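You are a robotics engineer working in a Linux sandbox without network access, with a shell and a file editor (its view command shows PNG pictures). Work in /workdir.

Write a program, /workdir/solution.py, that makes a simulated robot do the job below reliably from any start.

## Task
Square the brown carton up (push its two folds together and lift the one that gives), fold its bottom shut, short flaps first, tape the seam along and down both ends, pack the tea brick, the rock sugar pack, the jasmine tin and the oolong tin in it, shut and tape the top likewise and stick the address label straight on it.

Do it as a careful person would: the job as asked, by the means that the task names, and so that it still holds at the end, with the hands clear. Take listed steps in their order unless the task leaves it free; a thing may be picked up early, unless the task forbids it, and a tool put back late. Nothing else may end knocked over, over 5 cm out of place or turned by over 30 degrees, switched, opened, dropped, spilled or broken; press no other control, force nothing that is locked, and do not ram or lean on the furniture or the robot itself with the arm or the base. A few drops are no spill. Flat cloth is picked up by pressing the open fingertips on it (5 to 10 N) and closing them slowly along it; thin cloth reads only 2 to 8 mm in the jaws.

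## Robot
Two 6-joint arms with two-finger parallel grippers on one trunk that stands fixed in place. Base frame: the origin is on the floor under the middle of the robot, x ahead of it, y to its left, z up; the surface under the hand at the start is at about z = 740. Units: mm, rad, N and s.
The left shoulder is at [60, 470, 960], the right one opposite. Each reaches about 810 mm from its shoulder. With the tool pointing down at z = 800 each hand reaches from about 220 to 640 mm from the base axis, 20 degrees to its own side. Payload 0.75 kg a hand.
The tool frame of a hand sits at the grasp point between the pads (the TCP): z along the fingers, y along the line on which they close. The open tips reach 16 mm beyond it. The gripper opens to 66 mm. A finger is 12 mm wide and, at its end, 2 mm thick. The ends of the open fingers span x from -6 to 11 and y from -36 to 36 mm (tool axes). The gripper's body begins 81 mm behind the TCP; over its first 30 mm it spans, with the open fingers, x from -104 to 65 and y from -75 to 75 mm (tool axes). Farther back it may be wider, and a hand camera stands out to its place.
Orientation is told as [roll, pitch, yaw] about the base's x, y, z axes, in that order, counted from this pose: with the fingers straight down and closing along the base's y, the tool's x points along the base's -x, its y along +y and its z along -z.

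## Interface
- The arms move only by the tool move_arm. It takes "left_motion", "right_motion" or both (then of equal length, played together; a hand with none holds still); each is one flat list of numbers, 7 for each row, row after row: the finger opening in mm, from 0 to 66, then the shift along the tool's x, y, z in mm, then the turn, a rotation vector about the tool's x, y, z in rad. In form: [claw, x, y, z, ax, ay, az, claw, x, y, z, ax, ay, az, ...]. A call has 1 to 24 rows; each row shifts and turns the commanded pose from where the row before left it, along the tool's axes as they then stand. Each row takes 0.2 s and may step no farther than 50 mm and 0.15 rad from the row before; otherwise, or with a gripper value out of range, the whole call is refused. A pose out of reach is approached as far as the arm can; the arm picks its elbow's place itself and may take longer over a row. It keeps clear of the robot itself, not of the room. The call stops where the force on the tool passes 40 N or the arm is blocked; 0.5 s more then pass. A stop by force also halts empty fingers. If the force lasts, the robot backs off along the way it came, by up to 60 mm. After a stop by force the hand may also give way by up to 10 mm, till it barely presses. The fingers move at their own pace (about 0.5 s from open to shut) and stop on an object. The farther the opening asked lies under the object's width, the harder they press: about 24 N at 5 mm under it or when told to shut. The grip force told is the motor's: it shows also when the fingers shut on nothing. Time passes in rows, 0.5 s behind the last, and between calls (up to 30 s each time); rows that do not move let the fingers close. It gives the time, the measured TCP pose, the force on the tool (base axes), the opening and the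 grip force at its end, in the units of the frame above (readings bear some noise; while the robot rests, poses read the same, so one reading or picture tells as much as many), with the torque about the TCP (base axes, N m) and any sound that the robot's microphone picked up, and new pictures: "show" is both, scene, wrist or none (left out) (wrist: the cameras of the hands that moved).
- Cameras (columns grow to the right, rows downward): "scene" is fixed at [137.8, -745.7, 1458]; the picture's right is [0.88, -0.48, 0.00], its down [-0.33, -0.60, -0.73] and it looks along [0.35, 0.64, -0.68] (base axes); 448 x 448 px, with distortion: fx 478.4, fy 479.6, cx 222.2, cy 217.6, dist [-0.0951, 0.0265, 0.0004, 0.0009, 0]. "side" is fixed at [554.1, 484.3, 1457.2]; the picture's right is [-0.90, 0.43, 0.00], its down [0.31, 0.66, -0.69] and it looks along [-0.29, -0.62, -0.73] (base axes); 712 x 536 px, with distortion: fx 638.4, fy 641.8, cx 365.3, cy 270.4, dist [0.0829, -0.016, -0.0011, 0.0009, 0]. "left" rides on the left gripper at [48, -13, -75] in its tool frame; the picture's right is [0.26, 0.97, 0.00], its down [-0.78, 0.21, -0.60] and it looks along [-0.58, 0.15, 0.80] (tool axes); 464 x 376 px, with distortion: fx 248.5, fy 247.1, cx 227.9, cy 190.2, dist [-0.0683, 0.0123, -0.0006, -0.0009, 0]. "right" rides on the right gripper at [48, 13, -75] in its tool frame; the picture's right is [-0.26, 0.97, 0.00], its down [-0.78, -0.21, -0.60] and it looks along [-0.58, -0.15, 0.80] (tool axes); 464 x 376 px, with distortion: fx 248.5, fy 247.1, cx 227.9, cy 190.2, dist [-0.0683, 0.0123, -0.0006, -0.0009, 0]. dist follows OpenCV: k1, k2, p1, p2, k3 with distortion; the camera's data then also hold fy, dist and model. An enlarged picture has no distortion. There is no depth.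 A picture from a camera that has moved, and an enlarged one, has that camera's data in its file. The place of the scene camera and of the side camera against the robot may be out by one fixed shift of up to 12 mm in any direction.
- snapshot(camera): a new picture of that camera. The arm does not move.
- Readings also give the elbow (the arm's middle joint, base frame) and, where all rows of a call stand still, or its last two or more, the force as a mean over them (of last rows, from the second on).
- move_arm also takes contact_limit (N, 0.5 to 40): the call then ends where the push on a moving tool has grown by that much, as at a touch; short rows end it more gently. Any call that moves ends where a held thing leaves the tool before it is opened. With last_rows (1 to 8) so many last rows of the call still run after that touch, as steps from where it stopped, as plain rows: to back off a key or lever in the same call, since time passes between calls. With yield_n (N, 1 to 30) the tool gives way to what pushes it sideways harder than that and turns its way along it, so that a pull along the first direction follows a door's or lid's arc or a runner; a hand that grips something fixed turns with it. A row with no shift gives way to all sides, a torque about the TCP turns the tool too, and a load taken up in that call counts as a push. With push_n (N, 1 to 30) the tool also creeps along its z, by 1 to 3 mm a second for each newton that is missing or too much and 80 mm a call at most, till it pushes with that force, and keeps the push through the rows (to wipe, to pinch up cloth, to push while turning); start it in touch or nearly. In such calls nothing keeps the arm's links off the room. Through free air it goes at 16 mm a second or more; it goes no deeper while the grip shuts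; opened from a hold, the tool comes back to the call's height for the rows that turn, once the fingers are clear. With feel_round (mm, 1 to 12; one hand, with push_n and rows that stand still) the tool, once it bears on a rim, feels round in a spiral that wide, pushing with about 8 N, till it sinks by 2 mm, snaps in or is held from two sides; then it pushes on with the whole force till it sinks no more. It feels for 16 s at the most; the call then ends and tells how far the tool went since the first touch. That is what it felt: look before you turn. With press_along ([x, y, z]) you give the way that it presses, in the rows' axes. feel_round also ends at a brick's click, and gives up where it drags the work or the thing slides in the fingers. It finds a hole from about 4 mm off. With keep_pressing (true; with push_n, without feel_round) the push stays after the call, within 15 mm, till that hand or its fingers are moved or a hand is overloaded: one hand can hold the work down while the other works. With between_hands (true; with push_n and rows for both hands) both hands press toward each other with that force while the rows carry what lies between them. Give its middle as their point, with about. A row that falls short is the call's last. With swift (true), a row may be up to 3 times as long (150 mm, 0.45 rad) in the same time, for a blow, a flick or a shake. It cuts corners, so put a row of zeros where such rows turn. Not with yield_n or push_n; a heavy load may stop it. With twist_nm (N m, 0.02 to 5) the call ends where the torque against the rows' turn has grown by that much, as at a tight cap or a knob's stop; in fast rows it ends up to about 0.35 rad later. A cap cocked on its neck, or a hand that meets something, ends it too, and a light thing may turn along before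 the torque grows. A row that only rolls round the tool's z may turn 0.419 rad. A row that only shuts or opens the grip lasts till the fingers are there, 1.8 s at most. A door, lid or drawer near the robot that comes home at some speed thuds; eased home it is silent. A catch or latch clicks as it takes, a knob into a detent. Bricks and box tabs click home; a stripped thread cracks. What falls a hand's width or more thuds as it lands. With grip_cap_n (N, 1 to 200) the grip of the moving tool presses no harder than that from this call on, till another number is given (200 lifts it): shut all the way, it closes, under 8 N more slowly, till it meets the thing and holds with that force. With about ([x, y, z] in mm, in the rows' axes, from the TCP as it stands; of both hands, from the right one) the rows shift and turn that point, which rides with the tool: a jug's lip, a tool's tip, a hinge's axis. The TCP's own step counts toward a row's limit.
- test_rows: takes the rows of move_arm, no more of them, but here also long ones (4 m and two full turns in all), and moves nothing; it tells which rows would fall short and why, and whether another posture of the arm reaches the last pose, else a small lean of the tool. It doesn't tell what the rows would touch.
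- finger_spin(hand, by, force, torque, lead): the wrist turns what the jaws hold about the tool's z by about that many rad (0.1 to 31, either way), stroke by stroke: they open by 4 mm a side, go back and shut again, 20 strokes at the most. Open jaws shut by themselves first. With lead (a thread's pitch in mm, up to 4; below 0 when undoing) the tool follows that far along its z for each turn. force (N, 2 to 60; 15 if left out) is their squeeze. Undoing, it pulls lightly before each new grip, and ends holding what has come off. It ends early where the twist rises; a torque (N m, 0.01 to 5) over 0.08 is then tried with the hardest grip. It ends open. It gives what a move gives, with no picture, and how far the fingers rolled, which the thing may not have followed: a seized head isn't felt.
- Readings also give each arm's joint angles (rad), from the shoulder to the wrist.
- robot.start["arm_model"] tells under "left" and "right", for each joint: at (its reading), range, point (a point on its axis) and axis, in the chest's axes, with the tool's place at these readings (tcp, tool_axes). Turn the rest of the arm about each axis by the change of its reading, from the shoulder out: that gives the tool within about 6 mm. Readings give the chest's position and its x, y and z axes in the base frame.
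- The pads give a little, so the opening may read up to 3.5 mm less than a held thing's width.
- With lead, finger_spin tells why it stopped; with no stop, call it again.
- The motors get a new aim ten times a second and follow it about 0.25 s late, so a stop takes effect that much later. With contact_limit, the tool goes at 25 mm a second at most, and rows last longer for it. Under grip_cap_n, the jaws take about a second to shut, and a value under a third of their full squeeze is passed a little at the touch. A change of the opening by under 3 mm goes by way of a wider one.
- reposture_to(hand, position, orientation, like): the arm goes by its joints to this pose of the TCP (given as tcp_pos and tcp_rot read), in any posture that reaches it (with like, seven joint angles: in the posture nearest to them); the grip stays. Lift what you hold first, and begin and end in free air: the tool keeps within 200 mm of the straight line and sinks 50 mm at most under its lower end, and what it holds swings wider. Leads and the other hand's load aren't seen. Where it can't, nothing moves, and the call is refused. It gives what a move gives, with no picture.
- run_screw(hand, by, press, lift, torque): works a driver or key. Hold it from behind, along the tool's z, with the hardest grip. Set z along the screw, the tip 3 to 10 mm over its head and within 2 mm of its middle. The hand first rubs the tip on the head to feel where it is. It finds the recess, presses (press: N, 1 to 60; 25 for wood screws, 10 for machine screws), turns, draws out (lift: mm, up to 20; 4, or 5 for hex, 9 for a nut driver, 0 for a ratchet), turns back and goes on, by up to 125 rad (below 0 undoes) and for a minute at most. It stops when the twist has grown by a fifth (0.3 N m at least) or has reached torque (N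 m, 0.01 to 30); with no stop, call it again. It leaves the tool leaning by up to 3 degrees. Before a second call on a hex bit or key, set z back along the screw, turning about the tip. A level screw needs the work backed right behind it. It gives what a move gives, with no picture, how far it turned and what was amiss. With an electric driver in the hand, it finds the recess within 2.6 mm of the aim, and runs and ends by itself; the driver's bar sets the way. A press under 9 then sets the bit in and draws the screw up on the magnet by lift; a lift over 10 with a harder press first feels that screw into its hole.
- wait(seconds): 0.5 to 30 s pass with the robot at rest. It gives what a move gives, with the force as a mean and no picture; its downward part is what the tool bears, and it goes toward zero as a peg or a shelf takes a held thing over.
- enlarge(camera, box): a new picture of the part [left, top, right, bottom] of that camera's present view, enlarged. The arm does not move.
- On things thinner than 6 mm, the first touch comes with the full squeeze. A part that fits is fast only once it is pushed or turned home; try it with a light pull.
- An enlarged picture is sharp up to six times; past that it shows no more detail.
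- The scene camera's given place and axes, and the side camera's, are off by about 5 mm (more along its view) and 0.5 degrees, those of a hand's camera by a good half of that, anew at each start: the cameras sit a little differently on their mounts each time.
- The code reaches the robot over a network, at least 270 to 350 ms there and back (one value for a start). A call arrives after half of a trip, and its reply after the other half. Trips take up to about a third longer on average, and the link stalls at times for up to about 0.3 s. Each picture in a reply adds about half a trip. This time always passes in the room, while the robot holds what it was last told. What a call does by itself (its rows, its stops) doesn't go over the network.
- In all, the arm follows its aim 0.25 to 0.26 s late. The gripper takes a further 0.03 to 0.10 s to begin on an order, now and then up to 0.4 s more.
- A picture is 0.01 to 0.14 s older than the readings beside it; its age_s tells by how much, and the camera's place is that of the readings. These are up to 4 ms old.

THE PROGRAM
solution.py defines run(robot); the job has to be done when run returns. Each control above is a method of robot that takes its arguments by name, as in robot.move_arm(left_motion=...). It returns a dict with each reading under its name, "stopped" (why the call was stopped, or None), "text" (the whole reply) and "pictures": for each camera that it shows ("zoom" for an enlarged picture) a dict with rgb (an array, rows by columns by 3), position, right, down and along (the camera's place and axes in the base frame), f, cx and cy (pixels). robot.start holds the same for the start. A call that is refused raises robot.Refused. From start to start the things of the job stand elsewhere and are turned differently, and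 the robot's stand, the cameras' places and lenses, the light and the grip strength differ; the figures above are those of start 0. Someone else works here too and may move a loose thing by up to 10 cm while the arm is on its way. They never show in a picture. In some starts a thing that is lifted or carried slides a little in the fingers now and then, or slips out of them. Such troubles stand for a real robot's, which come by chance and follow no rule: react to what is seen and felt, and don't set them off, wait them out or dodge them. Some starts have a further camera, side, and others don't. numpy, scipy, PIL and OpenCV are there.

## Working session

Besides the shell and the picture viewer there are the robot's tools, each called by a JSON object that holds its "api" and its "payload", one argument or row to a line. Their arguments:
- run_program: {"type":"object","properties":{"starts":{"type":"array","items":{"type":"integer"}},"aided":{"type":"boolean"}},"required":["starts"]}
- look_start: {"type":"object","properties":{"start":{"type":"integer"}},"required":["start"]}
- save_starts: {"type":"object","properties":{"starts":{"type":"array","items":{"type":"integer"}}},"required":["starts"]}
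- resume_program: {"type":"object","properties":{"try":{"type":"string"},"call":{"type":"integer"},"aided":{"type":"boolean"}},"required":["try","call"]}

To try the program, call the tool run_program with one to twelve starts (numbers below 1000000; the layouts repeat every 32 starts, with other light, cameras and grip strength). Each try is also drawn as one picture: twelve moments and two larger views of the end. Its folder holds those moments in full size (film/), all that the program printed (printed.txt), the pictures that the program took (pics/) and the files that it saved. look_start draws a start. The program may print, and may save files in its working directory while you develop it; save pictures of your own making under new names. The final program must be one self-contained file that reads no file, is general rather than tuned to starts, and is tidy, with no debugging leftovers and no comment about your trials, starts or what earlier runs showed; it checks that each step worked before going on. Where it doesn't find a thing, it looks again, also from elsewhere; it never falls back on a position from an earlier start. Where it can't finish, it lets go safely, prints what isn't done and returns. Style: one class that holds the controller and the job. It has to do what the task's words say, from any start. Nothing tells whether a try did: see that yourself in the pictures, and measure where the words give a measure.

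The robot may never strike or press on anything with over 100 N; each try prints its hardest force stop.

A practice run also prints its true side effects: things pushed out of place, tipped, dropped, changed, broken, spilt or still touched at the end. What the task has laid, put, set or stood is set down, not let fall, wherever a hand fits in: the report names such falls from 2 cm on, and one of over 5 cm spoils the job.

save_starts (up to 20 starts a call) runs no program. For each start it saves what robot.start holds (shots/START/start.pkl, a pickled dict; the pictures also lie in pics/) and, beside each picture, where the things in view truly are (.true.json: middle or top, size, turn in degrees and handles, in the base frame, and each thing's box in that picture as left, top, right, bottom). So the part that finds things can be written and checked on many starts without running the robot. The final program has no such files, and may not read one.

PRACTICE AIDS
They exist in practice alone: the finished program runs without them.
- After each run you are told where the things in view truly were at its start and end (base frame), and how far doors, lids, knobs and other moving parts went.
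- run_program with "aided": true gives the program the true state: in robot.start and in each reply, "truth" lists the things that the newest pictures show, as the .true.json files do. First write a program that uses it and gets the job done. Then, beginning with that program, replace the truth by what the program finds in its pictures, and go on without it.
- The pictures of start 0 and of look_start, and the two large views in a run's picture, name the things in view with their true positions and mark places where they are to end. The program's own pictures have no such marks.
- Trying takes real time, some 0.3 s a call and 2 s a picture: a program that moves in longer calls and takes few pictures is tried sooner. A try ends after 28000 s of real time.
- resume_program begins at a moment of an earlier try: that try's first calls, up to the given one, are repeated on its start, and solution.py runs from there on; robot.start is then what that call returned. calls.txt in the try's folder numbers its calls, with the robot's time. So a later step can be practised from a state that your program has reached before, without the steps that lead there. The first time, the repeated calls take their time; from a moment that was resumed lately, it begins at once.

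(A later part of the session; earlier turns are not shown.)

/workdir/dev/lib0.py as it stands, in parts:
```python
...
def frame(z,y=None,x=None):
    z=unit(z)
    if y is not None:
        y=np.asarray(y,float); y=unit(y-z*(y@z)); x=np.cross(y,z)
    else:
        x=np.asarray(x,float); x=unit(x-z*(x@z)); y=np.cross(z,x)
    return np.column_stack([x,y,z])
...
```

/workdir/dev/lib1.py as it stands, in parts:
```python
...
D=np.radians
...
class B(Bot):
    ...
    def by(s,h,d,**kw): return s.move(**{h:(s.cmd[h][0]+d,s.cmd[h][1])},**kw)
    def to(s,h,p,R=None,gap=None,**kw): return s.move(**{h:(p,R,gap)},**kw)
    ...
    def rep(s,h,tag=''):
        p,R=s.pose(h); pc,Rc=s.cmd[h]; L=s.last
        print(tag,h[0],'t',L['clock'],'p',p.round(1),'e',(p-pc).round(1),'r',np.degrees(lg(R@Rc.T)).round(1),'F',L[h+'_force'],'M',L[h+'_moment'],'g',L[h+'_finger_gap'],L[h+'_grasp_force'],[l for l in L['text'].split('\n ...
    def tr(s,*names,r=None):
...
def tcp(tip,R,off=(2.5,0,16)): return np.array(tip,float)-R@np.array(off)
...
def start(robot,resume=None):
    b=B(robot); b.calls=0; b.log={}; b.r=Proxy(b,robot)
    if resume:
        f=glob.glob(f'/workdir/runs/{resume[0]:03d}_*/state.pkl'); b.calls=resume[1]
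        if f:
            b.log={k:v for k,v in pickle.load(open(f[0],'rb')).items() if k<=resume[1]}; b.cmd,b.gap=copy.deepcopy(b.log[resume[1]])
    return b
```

```bash
cd /workdir; ls; ls dev runs; cat dev/lib0.py dev/lib1.py
```

```text
dev
pics
runs
shots
solution.py
start0
tmp
dev:
__pycache__
e1.py
fing.py
lib0.py
lib1.py
maps.py
sheet.py
tab.py
viz.py

runs:
003_start7
004_start7
005_start7
006_start7
007_start7
008_start7
009_start7
010_start7
011_start7
import numpy as np, json, pickle
from scipy.spatial.transform import Rotation as Rot
np.set_printoptions(precision=2,suppress=True,linewidth=200)
R0=np.diag([-1.,1,-1])
def rv(v): return Rot.from_rotvec(np.asarray(v,float)).as_matrix()
def lg(R): return Rot.from_matrix(R).as_rotvec()
def rpy(a): return Rot.from_euler('xyz',a).as_matrix()@R0
def unit(v): v=np.asarray(v,float); return v/np.linalg.norm(v)
def frame(z,y=None,x=None):
    z=unit(z)
    if y is not None:
        y=np.asarray(y,float); y=unit(y-z*(y@z)); x=np.cross(y,z)
    else:
        x=np.asarray(x,float); x=unit(x-z*(x@z)); y=np.cross(z,x)
    return np.column_stack([x,y,z])
class Bot:
    def __init__(s,robot):
        s.r=robot; s.last=robot.start
        s.cmd={h:s.pose(h) for h in('left','right')}
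        s.gap={h:66. for h in('left','right')}
    def pose(s,h): return np.array(s.last[h+'_tcp_pos'],float),rpy(s.last[h+'_tcp_rot'])
    def rows(s,h,p,R,n,gap):
        p0,Rc=s.cmd[h]; w=lg(Rc.T@R); out=[]
        for i in range(n):
            Ri=Rc@rv(w*i/n)
            out.append([gap,*(Ri.T@(p-p0)/n),*(w/n)])
        return out
    def go(s,h,p,R=None,gap=None,step=40,turn=.13,**kw):
        p=np.array(p,float); p0,Rc=s.cmd[h]
        if R is None: R=Rc
        if gap is not None: s.gap[h]=gap
        n=max(1,int(np.ceil(max(np.linalg.norm(p-p0)/step,np.linalg.norm(lg(Rc.T@R))/turn))))
        rows=s.rows(h,p,R,n,s.gap[h])
        for i in range(0,n,24):
            s.last=s.r.move_arm(**{h+'_motion':[float(v) for r in rows[i:i+24] for v in r]},**kw)
        s.cmd[h]=(p,R)
        return s.last
    def rep(s,h,tag=''):
        p,R=s.pose(h); pc,Rc=s.cmd[h]
        print(tag,h,'t',s.last['clock'],'pos',p,'err',p-pc,'rot',np.degrees(lg(R@Rc.T)),'F',s.last[h+'_force'],'gap',s.last[h+'_finger_gap'],s.last['stopped'])
CAM={'left':(np.array([48.,-13,-75]),np.array([[.26,.97,0],[-.78,.21,-.6],[-.58,.15,.8]])),
     'right':(np.array([48.,13,-75]),np.array([[-.26,.97,0],[-.78,-.21,-.6],[-.58,-.15,.8]]))}
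def lookpose(h,target,d,dist,xhint,pix=(0,-.3)):
    """tool pose that puts target on a camera ray pointing along d"""
    c,A=CAM[h]; ray=unit(A.T@np.array([pix[0],pix[1],1.]))
    R=frame(d,x=xhint)@frame(ray,x=[1,0,0]).T
    return np.array(target,float)-unit(d)*dist-R@c,R
def truth(r): return {t['name']:t for t in r.get('truth',[])}
def proj(cam,P):
    P=np.atleast_2d(P)-cam['position']; z=P@cam['along']; x=P@cam['right']/z; y=P@cam['down']/z
    if cam.get('dist') is not None:
        k1,k2,p1,p2,k3=cam['dist']; r2=x*x+y*y; k=1+k1*r2+k2*r2*r2+k3*r2**3
        x,y=x*k+2*p1*x*y+p2*(r2+2*x*x),y*k+p1*(r2+2*y*y)+2*p2*x*y
    return np.c_[cam['cx']+cam['f']*x,cam['cy']+cam.get('fy',cam['f'])*y]
from lib0 import *
SH={'left':np.array([60.,470,960]),'right':np.array([60.,-470,960])}
SG={'left':-1.,'right':1.}
LO=np.array([-3.054,-1.815,0.035,-3.054,-1.833,-3.054]); HI=np.array([3.054,1.222,3.107,3.054,2.199,3.054])
def Rz(a): c,s=np.cos(a),np.sin(a); return np.array([[c,-s,0],[s,c,0],[0,0,1.]])
def Ry(a): c,s=np.cos(a),np.sin(a); return np.array([[c,0,s],[0,1.,0],[-s,0,c]])
def Rx(a): c,s=np.cos(a),np.sin(a); return np.array([[1.,0,0],[0,c,-s],[0,s,c]])
def wrap(a): return (a+np.pi)%(2*np.pi)-np.pi
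D=np.radians
def fk(h,q):
    g=SG[h]; A=Rz(g*q[0]); E=SH[h]+A@Ry(q[1]+.196)@[0,0,305.85]; F=A@Ry(q[1]+q[2]); W=E+F@[0,0,300.]
    R=F@Rz(g*q[3])@Ry(q[4])@Rz(g*q[5]); return W+R@[0,0,199.74],R,E,W
def ik(h,p,R,flip=False):
    """joints, and the margin of reach (mm)"""
    g=SG[h]; w=np.asarray(p)-199.74*R[:,2]-SH[h]; d=np.linalg.norm(w); m=605.85-d; d=min(d,605.8)
    a0=np.arctan2(w[1],w[0]); th=np.arctan2(np.hypot(w[0],w[1]),w[2])
    a=np.arccos(np.clip((305.85**2+d*d-300**2)/(2*305.85*d),-1,1)); b=np.arccos(np.clip((300**2+d*d-305.85**2)/(600*d),-1,1))
    q1=th-a-.196; q2=th+b-q1
    M=(Rz(a0)@Ry(q1+q2)).T@R; q4=np.arccos(np.clip(M[2,2],-1,1)); q3=np.arctan2(M[1,2],M[0,2]); q5=np.arctan2(M[2,1],-M[2,0])
    if flip: q3,q4,q5=wrap(q3+np.pi),-q4,wrap(q5+np.pi)
    return np.array([g*a0,q1,q2,g*q3,q4,g*q5]),m
def q6(r,h): q=r[h+'_joint angles']; return np.array([q[0],q[1],q[3],q[4],q[5],q[6]])
def torpy(R): return Rot.from_matrix(R@R0.T).as_euler('xyz')
class B(Bot):
    def plan(s,h,ways,step,turn,ns=None):
        p0,Rc=s.cmd[h]; out=[]; cnt=[]
        for k,(p,R,gap) in enumerate(ways):
            p=np.array(p,float); w=lg(Rc.T@R)
            n=ns[k] if ns else max(1,int(np.ceil(max(np.linalg.norm(p-p0)/step,np.linalg.norm(w)/turn))))
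            cnt.append(n)
            for i in range(n):
                out.append((p0+(p-p0)*(i+1)/n,Rc@rv(w*(i+1)/n),gap))
            p0,Rc=p,R
        return out,cnt
    def move(s,step=40,turn=.13,hold=0,**kw):
        """left=/right=: list of (p,R[,gap])"""
        W={}
        for h in('left','right'):
            if h in kw:
                w=kw.pop(h); w=[w] if isinstance(w,tuple) else w; L=[]; Rl=s.cmd[h][1]
                for t in w:
                    if len(t)>2 and t[2] is not None: s.gap[h]=t[2]
                    Rl=Rl if len(t)<2 or t[1] is None else t[1]
                    L.append((t[0],Rl,s.gap[h]))
                W[h]=L
        ns=np.max([s.plan(h,W[h],step,turn)[1] for h in W],0).tolist()
        P={h:s.plan(h,W[h],step,turn,ns)[0] for h in W}
        for h in P:
            P[h]+=[P[h][-1]]*hold
            for p,R,g in P[h]:
                q,m=ik(h,p,R)
                if m<3 or (q<LO).any() or (q>HI).any(): print('REACH',h,p,q,round(m)); break
        n=len(P[h]); show=kw.pop('show',None)
        for i in range(0,n,24):
            a=dict(kw)
            if show and i+24>=n: a['show']=show
            for h in P:
                p0,Rc=s.cmd[h]; rows=[]
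                for p,R,g in P[h][i:i+24]:
                    rows+=[g,*(Rc.T@(p-p0)),*lg(Rc.T@R)]; p0,Rc=p,R
                a[h+'_motion']=[float(v) for v in rows]; s.cmd[h]=(p0,Rc)
            s.last=s.r.move_arm(**a); s.n+=1
            if s.last['stopped'] or 'short' in s.last['text']:
                print('STOP',str(s.last['stopped'])[8:70],[l for l in s.last['text'].split('\n') if 'short' in l] or '')
                for h in P: s.cmd[h]=s.pose(h)
                break
        return s.last
    n=0
    def grip(s,h,gap,**kw): return s.move(**{h:(*s.cmd[h],gap)},**kw)
    def by(s,h,d,**kw): return s.move(**{h:(s.cmd[h][0]+d,s.cmd[h][1])},**kw)
    def to(s,h,p,R=None,gap=None,**kw): return s.move(**{h:(p,R,gap)},**kw)
    def fix(s,h,p,R=None,n=2,tol=1.5,**kw):
        for i in range(n):
            pm,Rm=s.pose(h); e=np.array(p)-pm
            if np.linalg.norm(e)<tol: break
            s.to(h,s.cmd[h][0]+e,s.cmd[h][1] if R is None else R@Rm.T@s.cmd[h][1],**kw)
    def sync(s,h,p,R):
        s.last=s.r.reposture_to(hand=h,position=[float(v) for v in p],orientation=[float(v) for v in torpy(R)],like=s.last[h+'_joint angles']); s.cmd[h]=(np.array(p,float),R)
    def rep(s,h,tag=''):
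        p,R=s.pose(h); pc,Rc=s.cmd[h]; L=s.last
        print(tag,h[0],'t',L['clock'],'p',p.round(1),'e',(p-pc).round(1),'r',np.degrees(lg(R@Rc.T)).round(1),'F',L[h+'_force'],'M',L[h+'_moment'],'g',L[h+'_finger_gap'],L[h+'_grasp_force'],[l for l in L['text'].split('\n') if 'sound' in l or 'heard' in l] or '')
    def tr(s,*names,r=None):
        T=truth(r or s.last)
        for n in names:
            if n=='carton':
                c=T.get('brown carton'); 
                print('   carton',c and (c['centre'],c['yaw'],c['tilt']),' '.join(''.join(w[0] for w in k.split()[2:4]).upper()+'=%g'%t['now'] for k,t in sorted(T.items()) if 'now' in t and abs(t['now'])>.5))
            else:
                for k,t in T.items():
                    if n in k: print('  ',{a:b for a,b in t.items() if a not in('box',)})
    def q(s,h):
        qm=q6(s.last,h); c=[ik(h,*s.cmd[h],flip=f)[0] for f in(False,True)]
        return min(c,key=lambda q:np.abs(q-qm).sum())
    def jways(s,h,p,R,gap=None,flip=False):
        q0=s.q(h); q1,m=ik(h,p,R,flip)
        if m<3 or (q1<LO).any() or (q1>HI).any(): print('REACH jmove',h,q1,m)
        n=1
        while True:
            W=[fk(h,q0+(q1-q0)*i/n)[:2] for i in range(n+1)]
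            if all(np.linalg.norm(a[0]-b[0])<39 and np.linalg.norm(lg(a[1].T@b[1]))<.125 for a,b in zip(W,W[1:])): break
            n+=1
        return [(a,b,gap) for a,b in W[1:]]
    def jmove(s,h,p,R,gap=None,flip=False,**kw): return s.move(**{h:s.jways(h,p,R,gap,flip)},**kw)
Z=np.array([0,0,1.]); X=np.array([1.,0,0]); Y=np.array([0,1.,0])
def tcp(tip,R,off=(2.5,0,16)): return np.array(tip,float)-R@np.array(off)
import glob,os,copy
class Proxy:
    def __init__(s,b,robot): s.b=b; s.robot=robot; s.start=robot.start; s.Refused=robot.Refused
    def __getattr__(s,k):
        def f(**a):
            s.b.calls+=1
            s.b.log[s.b.calls-1]=s.b.log.get(s.b.calls-1) or copy.deepcopy((s.b.cmd,s.b.gap))
            r=getattr(s.robot,k)(**a)
            s.b.log[s.b.calls]=copy.deepcopy((s.b.cmd,s.b.gap)); pickle.dump(s.b.log,open('state.pkl','wb'))
            return r
        return f
def start(robot,resume=None):
    b=B(robot); b.calls=0; b.log={}; b.r=Proxy(b,robot)
    if resume:
        f=glob.glob(f'/workdir/runs/{resume[0]:03d}_*/state.pkl'); b.calls=resume[1]
        if f:
            b.log={k:v for k,v in pickle.load(open(f[0],'rb')).items() if k<=resume[1]}; b.cmd,b.gap=copy.deepcopy(b.log[resume[1]])
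    return b
```

```bash
cd /workdir; cat dev/e1.py; cat dev/viz.py dev/sheet.py; cat runs/010_start7/calls.txt | tail -40; cat shots/7/pics/*scene*.true.json
```

```text
import sys; sys.path.insert(0,'/workdir/dev')
from lib1 import *
def run(robot):
    b=start(robot,(10,30))
    RL=frame([0,-np.sin(D(25)),-np.cos(D(25))],y=[-1,0,0]); RR=frame([0,np.sin(D(22)),-np.cos(D(22))],y=[1,0,0])
    b.cmd={'left':(np.array([420,-67,743.4]),RL),'right':(np.array([414.6,-443.2,789.9]),RR)}; b.gap['right']=0
    yB=-294
    for a,r in((25,150),(40,150),(55,145),(70,140)):
        b.to('right',tcp([416,yB-r*np.cos(D(a))-5,743+r*np.sin(D(a))],RR),step=6,show='scene'); b.rep('right',a); b.tr('carton')
    b.by('right',[0,-15,0],step=5);  b.tr('carton')
    b.by('right',[0,-25,0],step=5);  b.tr('carton')
    b.by('right',[0,-25,0],step=5,show='scene');  b.tr('carton')
    b.last=b.r.wait(seconds=5); b.tr('carton')
    b.last=b.r.wait(seconds=25); b.tr('carton')
import numpy as np, json, cv2, sys
sys.path.insert(0,'/workdir/dev')
from lib0 import *
def load(path):
    c=json.load(open(path[:-4]+'.json'))
    for k in('position','right','down','along'): c[k]=np.array(c[k])
    c['rgb']=cv2.imread(path)[:,:,::-1]
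    return c
def ortho(c,z,x0,x1,y0,y1,s=3,grid=10):
    xs=np.arange(x0,x1,1/s); ys=np.arange(y1,y0,-1/s)
    X,Y=np.meshgrid(xs,ys); uv=proj(c,np.c_[X.ravel(),Y.ravel(),np.full(X.size,z)]).astype(np.float32).reshape(X.shape+(2,))
    im=cv2.remap(np.ascontiguousarray(c['rgb']),uv[...,0],uv[...,1],cv2.INTER_CUBIC)
    im=np.clip(im*1.6,0,255).astype(np.uint8)
    if grid:
        for x in range(int(np.ceil(x0/grid)*grid),int(x1),grid):
            for y in range(int(np.ceil(y0/grid)*grid),int(y1),grid):
                cv2.circle(im,(int((x-x0)*s),int((y1-y)*s)),1,(255,255,0),-1)
        for x in range(int(np.ceil(x0/grid/5)*grid*5),int(x1),grid*5): cv2.putText(im,str(x),(int((x-x0)*s),10),0,.4,(255,255,0))
        for y in range(int(np.ceil(y0/grid/5)*grid*5),int(y1),grid*5): cv2.putText(im,str(y),(0,int((y1-y)*s)),0,.4,(255,255,0))
    return im
def save(p,im): cv2.imwrite(p,np.ascontiguousarray(im[:,:,::-1]))
import sys
from PIL import Image, ImageDraw
def sheet(paths,out,cols=4,w=448,labels=None):
    ims=[Image.open(p).convert('RGB') for p in paths]
    h=max(int(i.height*w/i.width) for i in ims)
    rows=(len(ims)+cols-1)//cols
    S=Image.new('RGB',(cols*w,rows*h))
    for k,i in enumerate(ims):
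        j=i.resize((w,int(i.height*w/i.width)),Image.LANCZOS)
        d=ImageDraw.Draw(j); d.text((3,3),labels[k] if labels else '/'.join(paths[k].split('/')[-3:]),fill=(255,255,0))
        S.paste(j,((k%cols)*w,(k//cols)*h))
    S.save(out)
if __name__=='__main__':
    sheet(sys.argv[4:],sys.argv[1],int(sys.argv[2]),int(sys.argv[3]))
1 3.5 s move_arm
2 6.8 s move_arm
3 8.4 s move_arm
4 11.9 s move_arm
5 14.3 s move_arm
6 15.5 s move_arm
7 16.6 s move_arm
8 17.6 s move_arm
9 18.7 s move_arm
10 21.6 s move_arm
11 25.3 s move_arm
12 27.4 s move_arm
13 29.3 s move_arm
14 30.6 s move_arm
15 32.3 s move_arm
16 34.7 s move_arm
17 35.8 s move_arm
18 38.7 s move_arm
19 42.4 s move_arm
20 44.4 s move_arm
21 46.3 s move_arm
22 47.6 s move_arm
23 48.7 s move_arm
24 51.2 s move_arm
25 52.3 s move_arm
26 53.4 s move_arm
27 54.6 s move_arm
28 55.6 s move_arm
29 58.5 s move_arm
30 62.2 s move_arm
{"time_s": 0.0, "things": [{"name": "brown carton", "centre": [420.0, -190.0, 742.0], "size": [220.0, 101.0, 4.0], "yaw": -90.0, "tilt": 0, "foot_top_z": [740.0, 743.0]}, {"name": "tea brick", "centre": [449.0, 41.0, 753.0], "size": [85.0, 52.0, 26.0], "yaw": 155.0, "tilt": 0, "foot_top_z": [740.0, 766.0], "box": [180, 187, 211, 204]}, {"name": "brown carton inside", "top": [375.0, -190.0, 823.0], "size": [208.0, 148.0], "yaw": -90.0}, {"name": "rock sugar pack", "centre": [527.0, 179.0, 758.0], "size": [75.0, 50.0, 36.0], "yaw": -177.0, "tilt": 0, "foot_top_z": [740.0, 776.0], "box": [195, 158, 220, 178]}, {"name": "jasmine tin", "centre": [410.0, 151.0, 760.0], "size": [54.0, 54.0, 40.0], "yaw": 84.0, "tilt": 0, "foot_top_z": [740.0, 780.0], "box": [168, 168, 184, 187]}, {"name": "oolong tin", "centre": [618.0, -65.0, 760.0], "size": [54.0, 54.0, 40.0], "yaw": -180.0, "tilt": 0, "foot_top_z":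 [740.0, 780.0], "box": [251, 193, 270, 214]}, {"name": "address label", "centre": [583.0, 60.0, 815.0], "size": [70.0, 100.0, 0.0], "yaw": -90.0, "tilt": 0, "foot_top_z": [814.0, 816.0], "box": [217, 160, 255, 177]}, {"name": "brown carton front bottom flap", "centre": [329.0, -190.0, 742.0], "handles": [[296.0, -154.0, 742.0]], "moves": "turns", "axis": [0.0, 1.0, 0.0], "pivot": [369.0, -190.0, 742.0], "now": 0.0, "shut_open": [90.0, 0.0], "box": [150, 234, 192, 293]}, {"name": "brown carton left bottom flap", "centre": [333.0, -160.0, 748.0], "handles": [[300.0, -186.0, 749.0]], "moves": "turns", "axis": [0.0, -1.0, 0.03], "pivot": [373.0, -160.0, 748.0], "now": 0.0, "shut_open": [90.0, 0.0], "box": [152, 226, 194, 272]}, {"name": "brown carton back bottom flap", "centre": [329.0, -350.0, 751.0], "handles": [[296.0, -386.0, 751.0]], "moves": "turns", "axis": [0.0, -1.0, 0.0], "pivot": [369.0, -350.0, 751.0], "now": 0.0, "shut_open": [90.0, 0.0], "box": [160, 265, 218, 349]}, {"name": "brown carton left wall", "centre": [420.0, -160.0, 748.0], "moves": "turns", "axis": [-1.0, 0.0, 0.0], "pivot": [420.0, -240.0, 749.0], "now": 2.0, "shut_open": [90.0, 0.0], "box": [180, 219, 229, 264]}, {"name": "brown carton back wall", "centre": [420.0, -350.0, 751.0], "moves": "turns", "axis": [-1.0, 0.0, 0.0], "pivot": [420.0, -460.0, 749.0], "now": 178.0, "shut_open": [90.0, 0.0], "box": [192, 256, 265, 340]}, {"name": "brown carton right bottom flap", "centre": [333.0, -380.0, 745.0], "handles": [[300.0, -354.0, 744.0]], "moves": "turns", "axis": [0.0, 1.0, -0.03], "pivot": [373.0, -380.0, 745.0], "now": -0.0, "shut_open": [90.0, 0.0], "box": [181, 339, 218, 350]}, {"name": "brown carton right wall", "centre": [420.0, -380.0, 745.0], "moves": "turns", "axis": [-1.0, 0.0, 0.0], "pivot":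 [420.0, -300.0, 743.0], "now": 2.0, "shut_open": [90.0, 0.0], "box": [220, 328, 263, 341]}, {"name": "brown carton left top flap", "centre": [507.0, -160.0, 748.0], "handles": [[540.0, -160.0, 748.0]], "moves": "turns", "axis": [0.0, 1.0, -0.03], "pivot": [467.0, -160.0, 748.0], "now": 0.0, "shut_open": [90.0, 0.0], "box": [212, 215, 259, 256]}, {"name": "brown carton front top flap", "centre": [511.0, -190.0, 742.0], "handles": [[544.0, -190.0, 742.0]], "moves": "turns", "axis": [0.0, -1.0, 0.0], "pivot": [471.0, -190.0, 742.0], "now": 0.0, "shut_open": [90.0, 0.0], "box": [232, 216, 260, 257]}]}
```

View /workdir/start0/pics/000_scene.png

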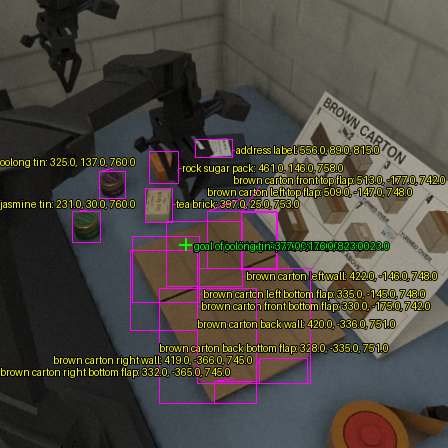

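View /workdir/start0/pics/000_side.png

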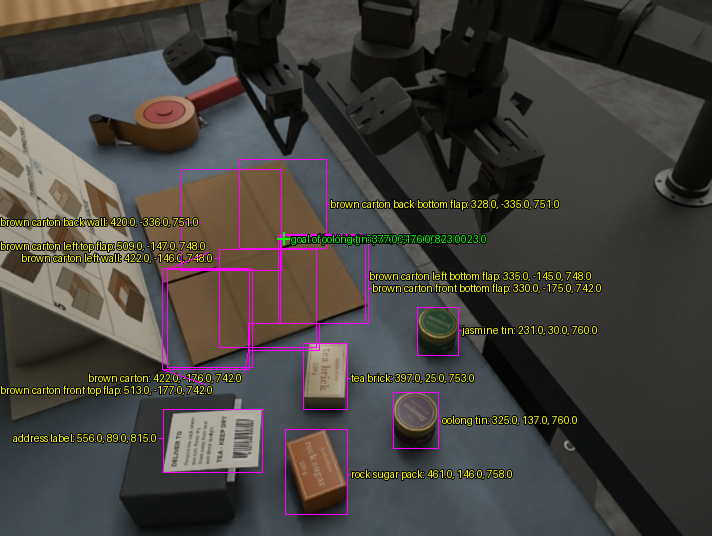

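```bash
cd /workdir; ls runs/011_start7 runs/011_start7/pics runs/011_start7/film; cat runs/011_start7/printed.txt; ls shots/7/pics; cat dev/tab.py; cat dev/maps.py
```

```text
runs/011_start7:
calls.txt
film
film.png
pics
printed.txt
solution.py
state.pkl

runs/011_start7/film:
00_0s.png
01_12s.png
02_18s.png
03_31s.png
04_42s.png
05_48s.png
06_59s.png
07_65s.png
08_70s.png
09_77s.png
10_84s.png
11_110s.png

runs/011_start7/pics:
042_scene.json
042_scene.png
043_scene.json
043_scene.png
044_scene.json
044_scene.png
045_scene.json
045_scene.png
048_scene.json
048_scene.png
25 r t 64.6 p [ 415.1 -457.2  813.5] e [ -0.9 -13.9  -6.8] r [ 0.   0.3 -2. ] F [-0.2, -9.0, -2.6] M [-0.12, -0.12, -0.03] g 0.0 25.3 
   carton ([412.0, -185.0, 743.0], -88.0, 1) BW=158.5 LW=21.4 RW=21.4
40 r t 67.0 p [ 417.  -438.2  849.4] e [  1.  -16.   -3.9] r [-0.1 -0.1 -2.2] F [-0.8, -10.2, 1.2] M [-0.02, -0.09, -0.04] g 0.0 25.8 
   carton ([413.0, -185.0, 743.0], -88.0, 1) BW=143.8 LW=36.2 RW=36.2
55 r t 69.5 p [ 421.9 -412.2  878. ] e [  5.9 -21.7   2.3] r [-0.3 -0.8 -2.8] F [-3.6, -12.6, 9.6] M [0.08, -0.06, -0.01] g 0.0 25.9 
   carton ([414.0, -186.0, 743.0], -88.0, 1) BW=129.5 LW=50.5 RW=50.5
70 r t 72.0 p [ 426.  -376.4  900.8] e [ 10.  -21.2  12.3] r [ 0.2 -1.9 -2.9] F [-7.3, -13.4, 21.8] M [0.1, -0.03, 0.04] g 0.0 25.9 
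   carton ([416.0, -186.0, 743.0], -87.0, 1) BW=113.8 LT=1 LW=66.2 RW=66.2
   carton ([416.0, -186.0, 743.0], -87.0, 1) BW=114.5 LT=1.5 LW=65.5 RW=65.5
   carton ([414.0, -186.0, 743.0], -88.0, 1) BW=120.5 LT=1.5 LW=59.5 RW=59.5
   carton ([412.0, -186.0, 750.0], -89.0, 3) BW=134.5 LT=1.5 LW=45.5 RW=45.5
   carton ([411.0, -188.0, 742.0], -89.0, 0) BW=161.1 LT=0.7 LW=18.9 RW=18.9
   carton ([410.0, -196.0, 742.0], -88.0, 0) BW=161.1 LT=0.7 LW=18.9 RW=18.9
000_left.json
000_left.png
000_left.true.json
000_right.json
000_right.png
000_right.true.json
000_scene.json
000_scene.png
000_scene.true.json
000_side.json
000_side.png
000_side.true.json
import json,glob,pickle,numpy as np
allv={}
for s in range(32):
    T={}
    for f in glob.glob(f'shots/{s}/pics/*.true.json'):
        for t in json.load(open(f))['things']: T[t['name']]=t
    st=pickle.load(open(f'shots/{s}/start.pkl','rb'))
    for k,t in T.items(): allv.setdefault(k,[]).append((s,t))
    print(s,list(st['pictures']),np.round(st['pictures']['scene']['position']),st['pictures']['scene']['rgb'].shape,st['pictures']['left']['rgb'].shape,st['pictures']['left']['f'],st['left_tcp_pos'],st['right_tcp_pos'])
print(list(allv))
for k in allv:
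    if 'flap' in k or 'wall' in k: continue
    print(k)
    for s,t in allv[k]: print('  ',s,{a:b for a,b in t.items() if a not in('name','box')})
import sys; sys.path.insert(0,'/workdir/dev')
from viz import *
import pickle
def top(c,z=745,s=.4):
    xs=np.arange(900,100,-1/s); ys=np.arange(450,-850,-1/s)
    Y,X=np.meshgrid(ys,xs); P=np.c_[X.ravel(),Y.ravel(),np.full(X.size,z)]
    uv=proj(c,P).astype(np.float32).reshape(X.shape+(2,))
    im=cv2.remap(np.ascontiguousarray(c['rgb']),uv[...,0],uv[...,1],cv2.INTER_LINEAR)
    im=np.clip(im*1.7,0,255).astype(np.uint8)
    for x in range(200,900,100):
        for y in range(-800,450,100): cv2.circle(im,(int((450-y)*s),int((900-x)*s)),3 if (x,y) in((400,0),(400,-400)) else 1,(255,255,0),-1)
    return im
if __name__=='__main__':
    ims=[]
    for s in map(int,sys.argv[1:]):
        st=pickle.load(open(f'shots/{s}/start.pkl','rb'))['pictures']
        c=min([st[k] for k in('scene','side') if k in st],key=lambda c:c['position'][1])
        im=top(c,s=.34); cv2.putText(im,str(s),(3,15),0,.6,(255,255,255)); ims.append(im)
    save('tmp/s.png',np.vstack([np.hstack(ims[i:i+4]) for i in range(0,len(ims),4)]))
```

```bash
cd /workdir; ls runs/003_start7/pics runs/004_start7/pics runs/005_start7/pics tmp pics
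```

```text
pics:

runs/003_start7/pics:
000_left.json
000_left.png
000_right.json
000_right.png
000_scene.json
000_scene.png
000_side.json
000_side.png
001_zoom.json
001_zoom.png
002_zoom.json
002_zoom.png
003_zoom.json
003_zoom.png
004_zoom.json
004_zoom.png
005_zoom.json
005_zoom.png
006_zoom.json
006_zoom.png
007_zoom.json
007_zoom.png
008_side.json
008_side.png

runs/004_start7/pics:
000_left.json
000_left.png
000_right.json
000_right.png
000_scene.json
000_scene.png
000_side.json
000_side.png
020_right.json
020_right.png
020_scene.json
020_scene.png
021_right.json
021_right.png
021_scene.json
021_scene.png
022_right.json
022_right.png
022_scene.json
022_scene.png
023_right.json
023_right.png
023_scene.json
023_scene.png
024_zoom.json
024_zoom.png
025_right.json
025_right.png
025_scene.json
025_scene.png
026_right.json
026_right.png
026_scene.json
026_scene.png

runs/005_start7/pics:
000_left.json
000_left.png
000_right.json
000_right.png
000_scene.json
000_scene.png
000_side.json
000_side.png
002_right.json
002_right.png
003_zoom.json
003_zoom.png
004_right.json
004_right.png
006_zoom.json
006_zoom.png
007_right.json
007_right.png
008_zoom.json
008_zoom.png
009_right.json
009_right.png
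011_right.json
011_right.png
012_zoom.json
012_zoom.png
013_right.json
013_right.png
014_zoom.json
014_zoom.png
016_right.json
016_right.png
017_zoom.json
017_zoom.png
018_right.json
018_right.png
020_zoom.json
020_zoom.png
021_right.json
021_right.png
023_right.json
023_right.png
024_zoom.json
024_zoom.png

tmp:
fing0.pkl
fing1.pkl
fing2.pkl
s.png
```

```bash
cd /workdir; python3 dev/sheet.py tmp/s.png 4 400 runs/003_start7/pics/00[1-7]_zoom.png runs/004_start7/pics/024_zoom.png runs/005_start7/pics/0{03,06,08,12,14,17,20,24}_zoom.png
```

```text
(no output)
```

View /workdir/tmp/s.png

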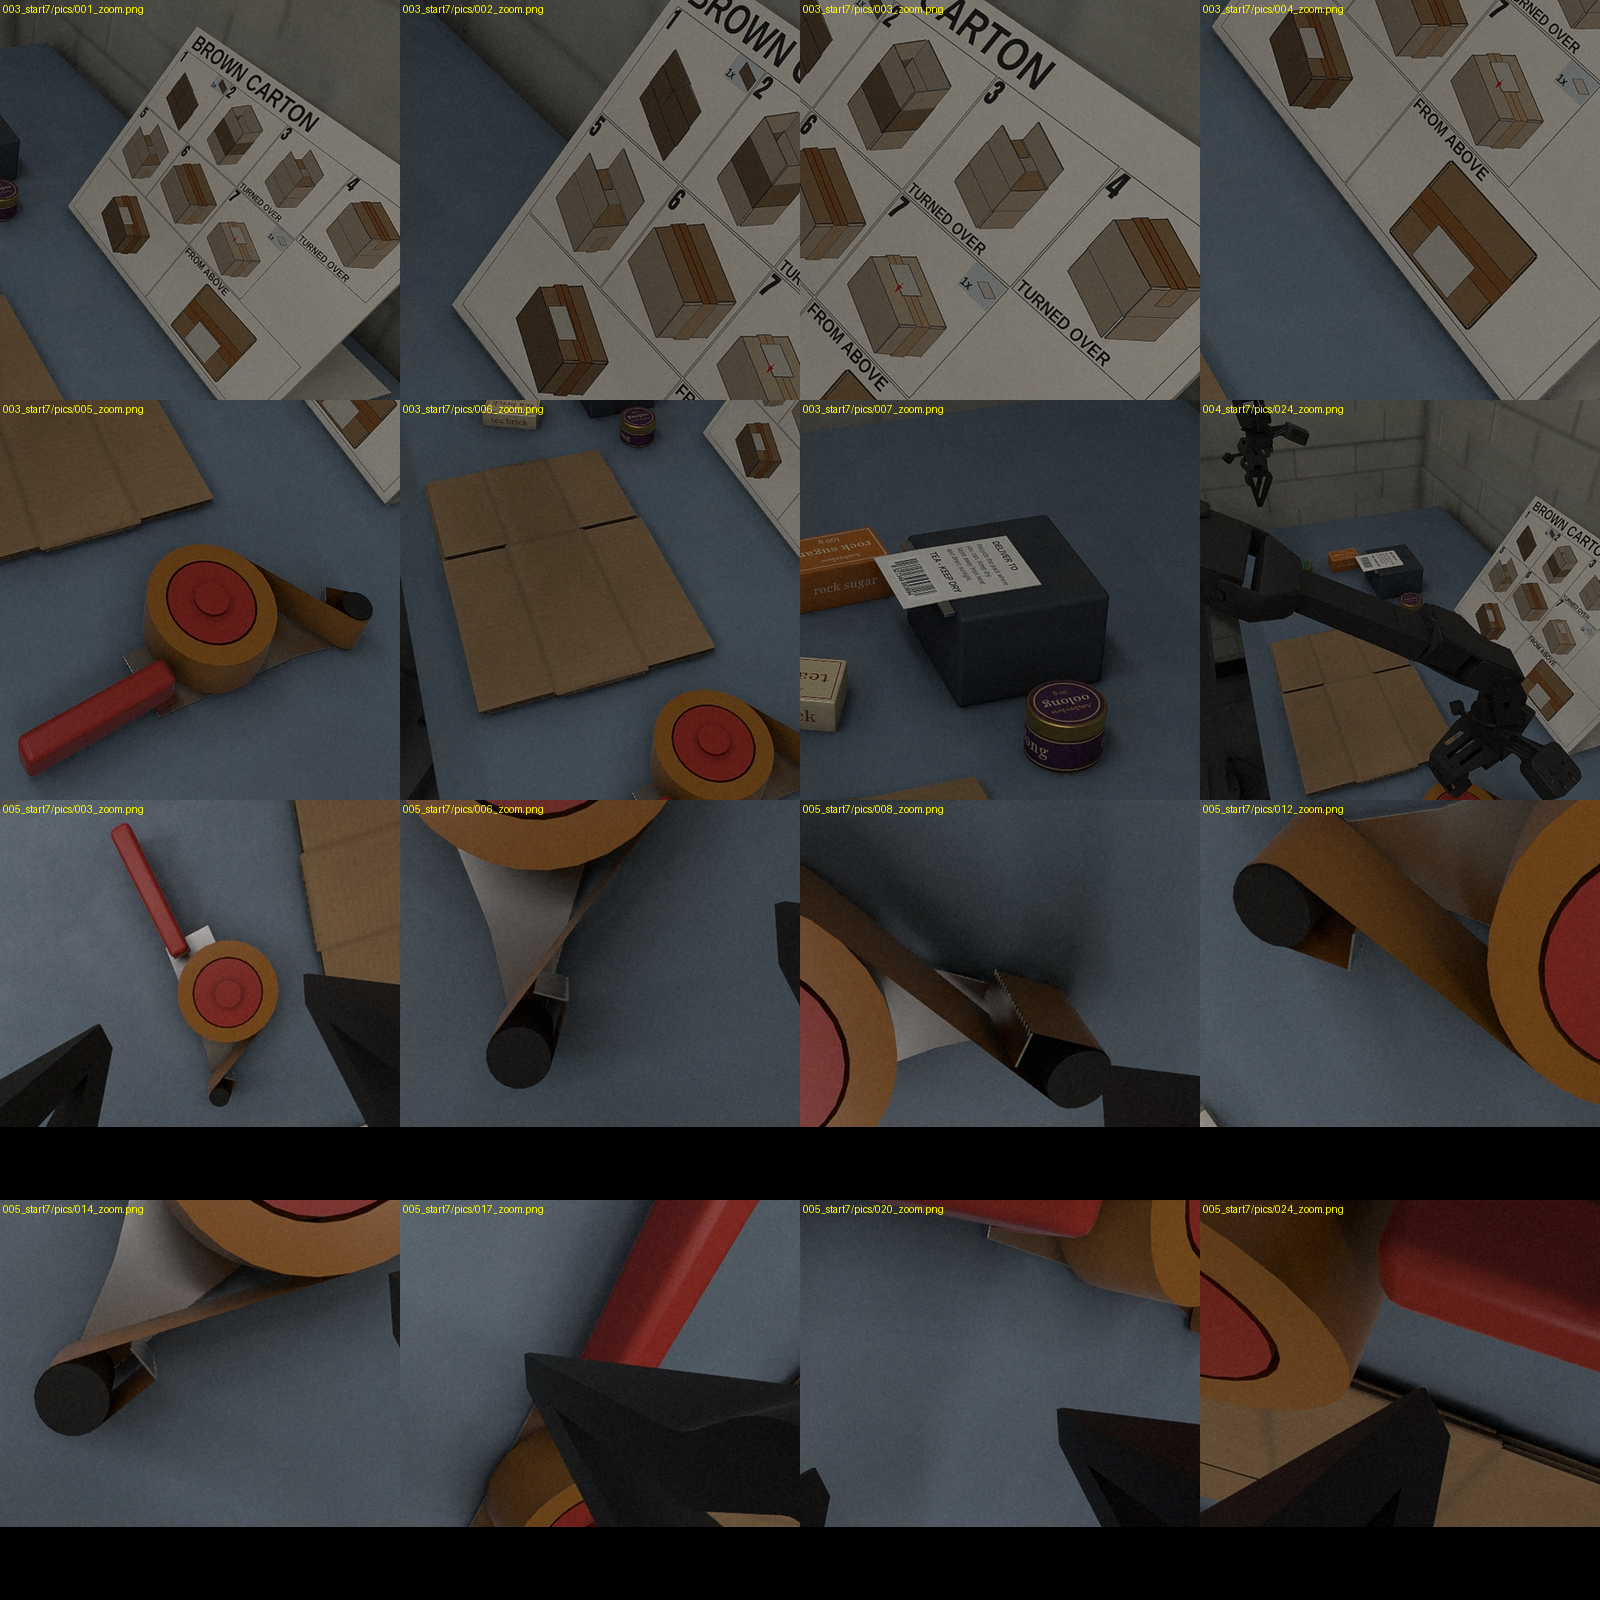

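```bash
cd /workdir; cat > dev/e1.py <<'E'
import sys; sys.path.insert(0,'/workdir/dev')
from lib1 import *
def run(robot):
    b=start(robot,(10,30))
    RL=frame([0,-np.sin(D(25)),-np.cos(D(25))],y=[-1,0,0]); RR=frame([0,np.sin(D(22)),-np.cos(D(22))],y=[1,0,0])
    b.cmd={'left':(np.array([420,-67,743.4]),RL),'right':(np.array([414.6,-443.2,789.9]),RR)}; b.gap['right']=0
    yB=-294
    def arc(a,r,**k):
        b.to('right',tcp([412,yB-r*np.cos(D(a))-5,743+r*np.sin(D(a))],RR),step=6,**k); b.rep('right',a); b.tr('carton')
    for a,r in((25,150),(40,150),(55,150),(70,148),(80,146)): arc(a,r)
    b.by('left',[0,20,15]); b.by('left',[0,150,120],show='scene'); b.tr('carton')
    for a,r in((90,146),(100,146),(110,146),(120,146),(130,146),(140,146)): arc(a,r,**({'show':'scene'} if a in(110,140) else {}))
    for a,r in((125,150),(110,160),(95,170)): arc(a,r)
    b.by('right',[0,-40,30],step=10,show='scene');  b.tr('carton')
    b.last=b.r.wait(seconds=25); b.tr('carton')
E
cp dev/e1.py solution.py
```

```text
(no output)
```

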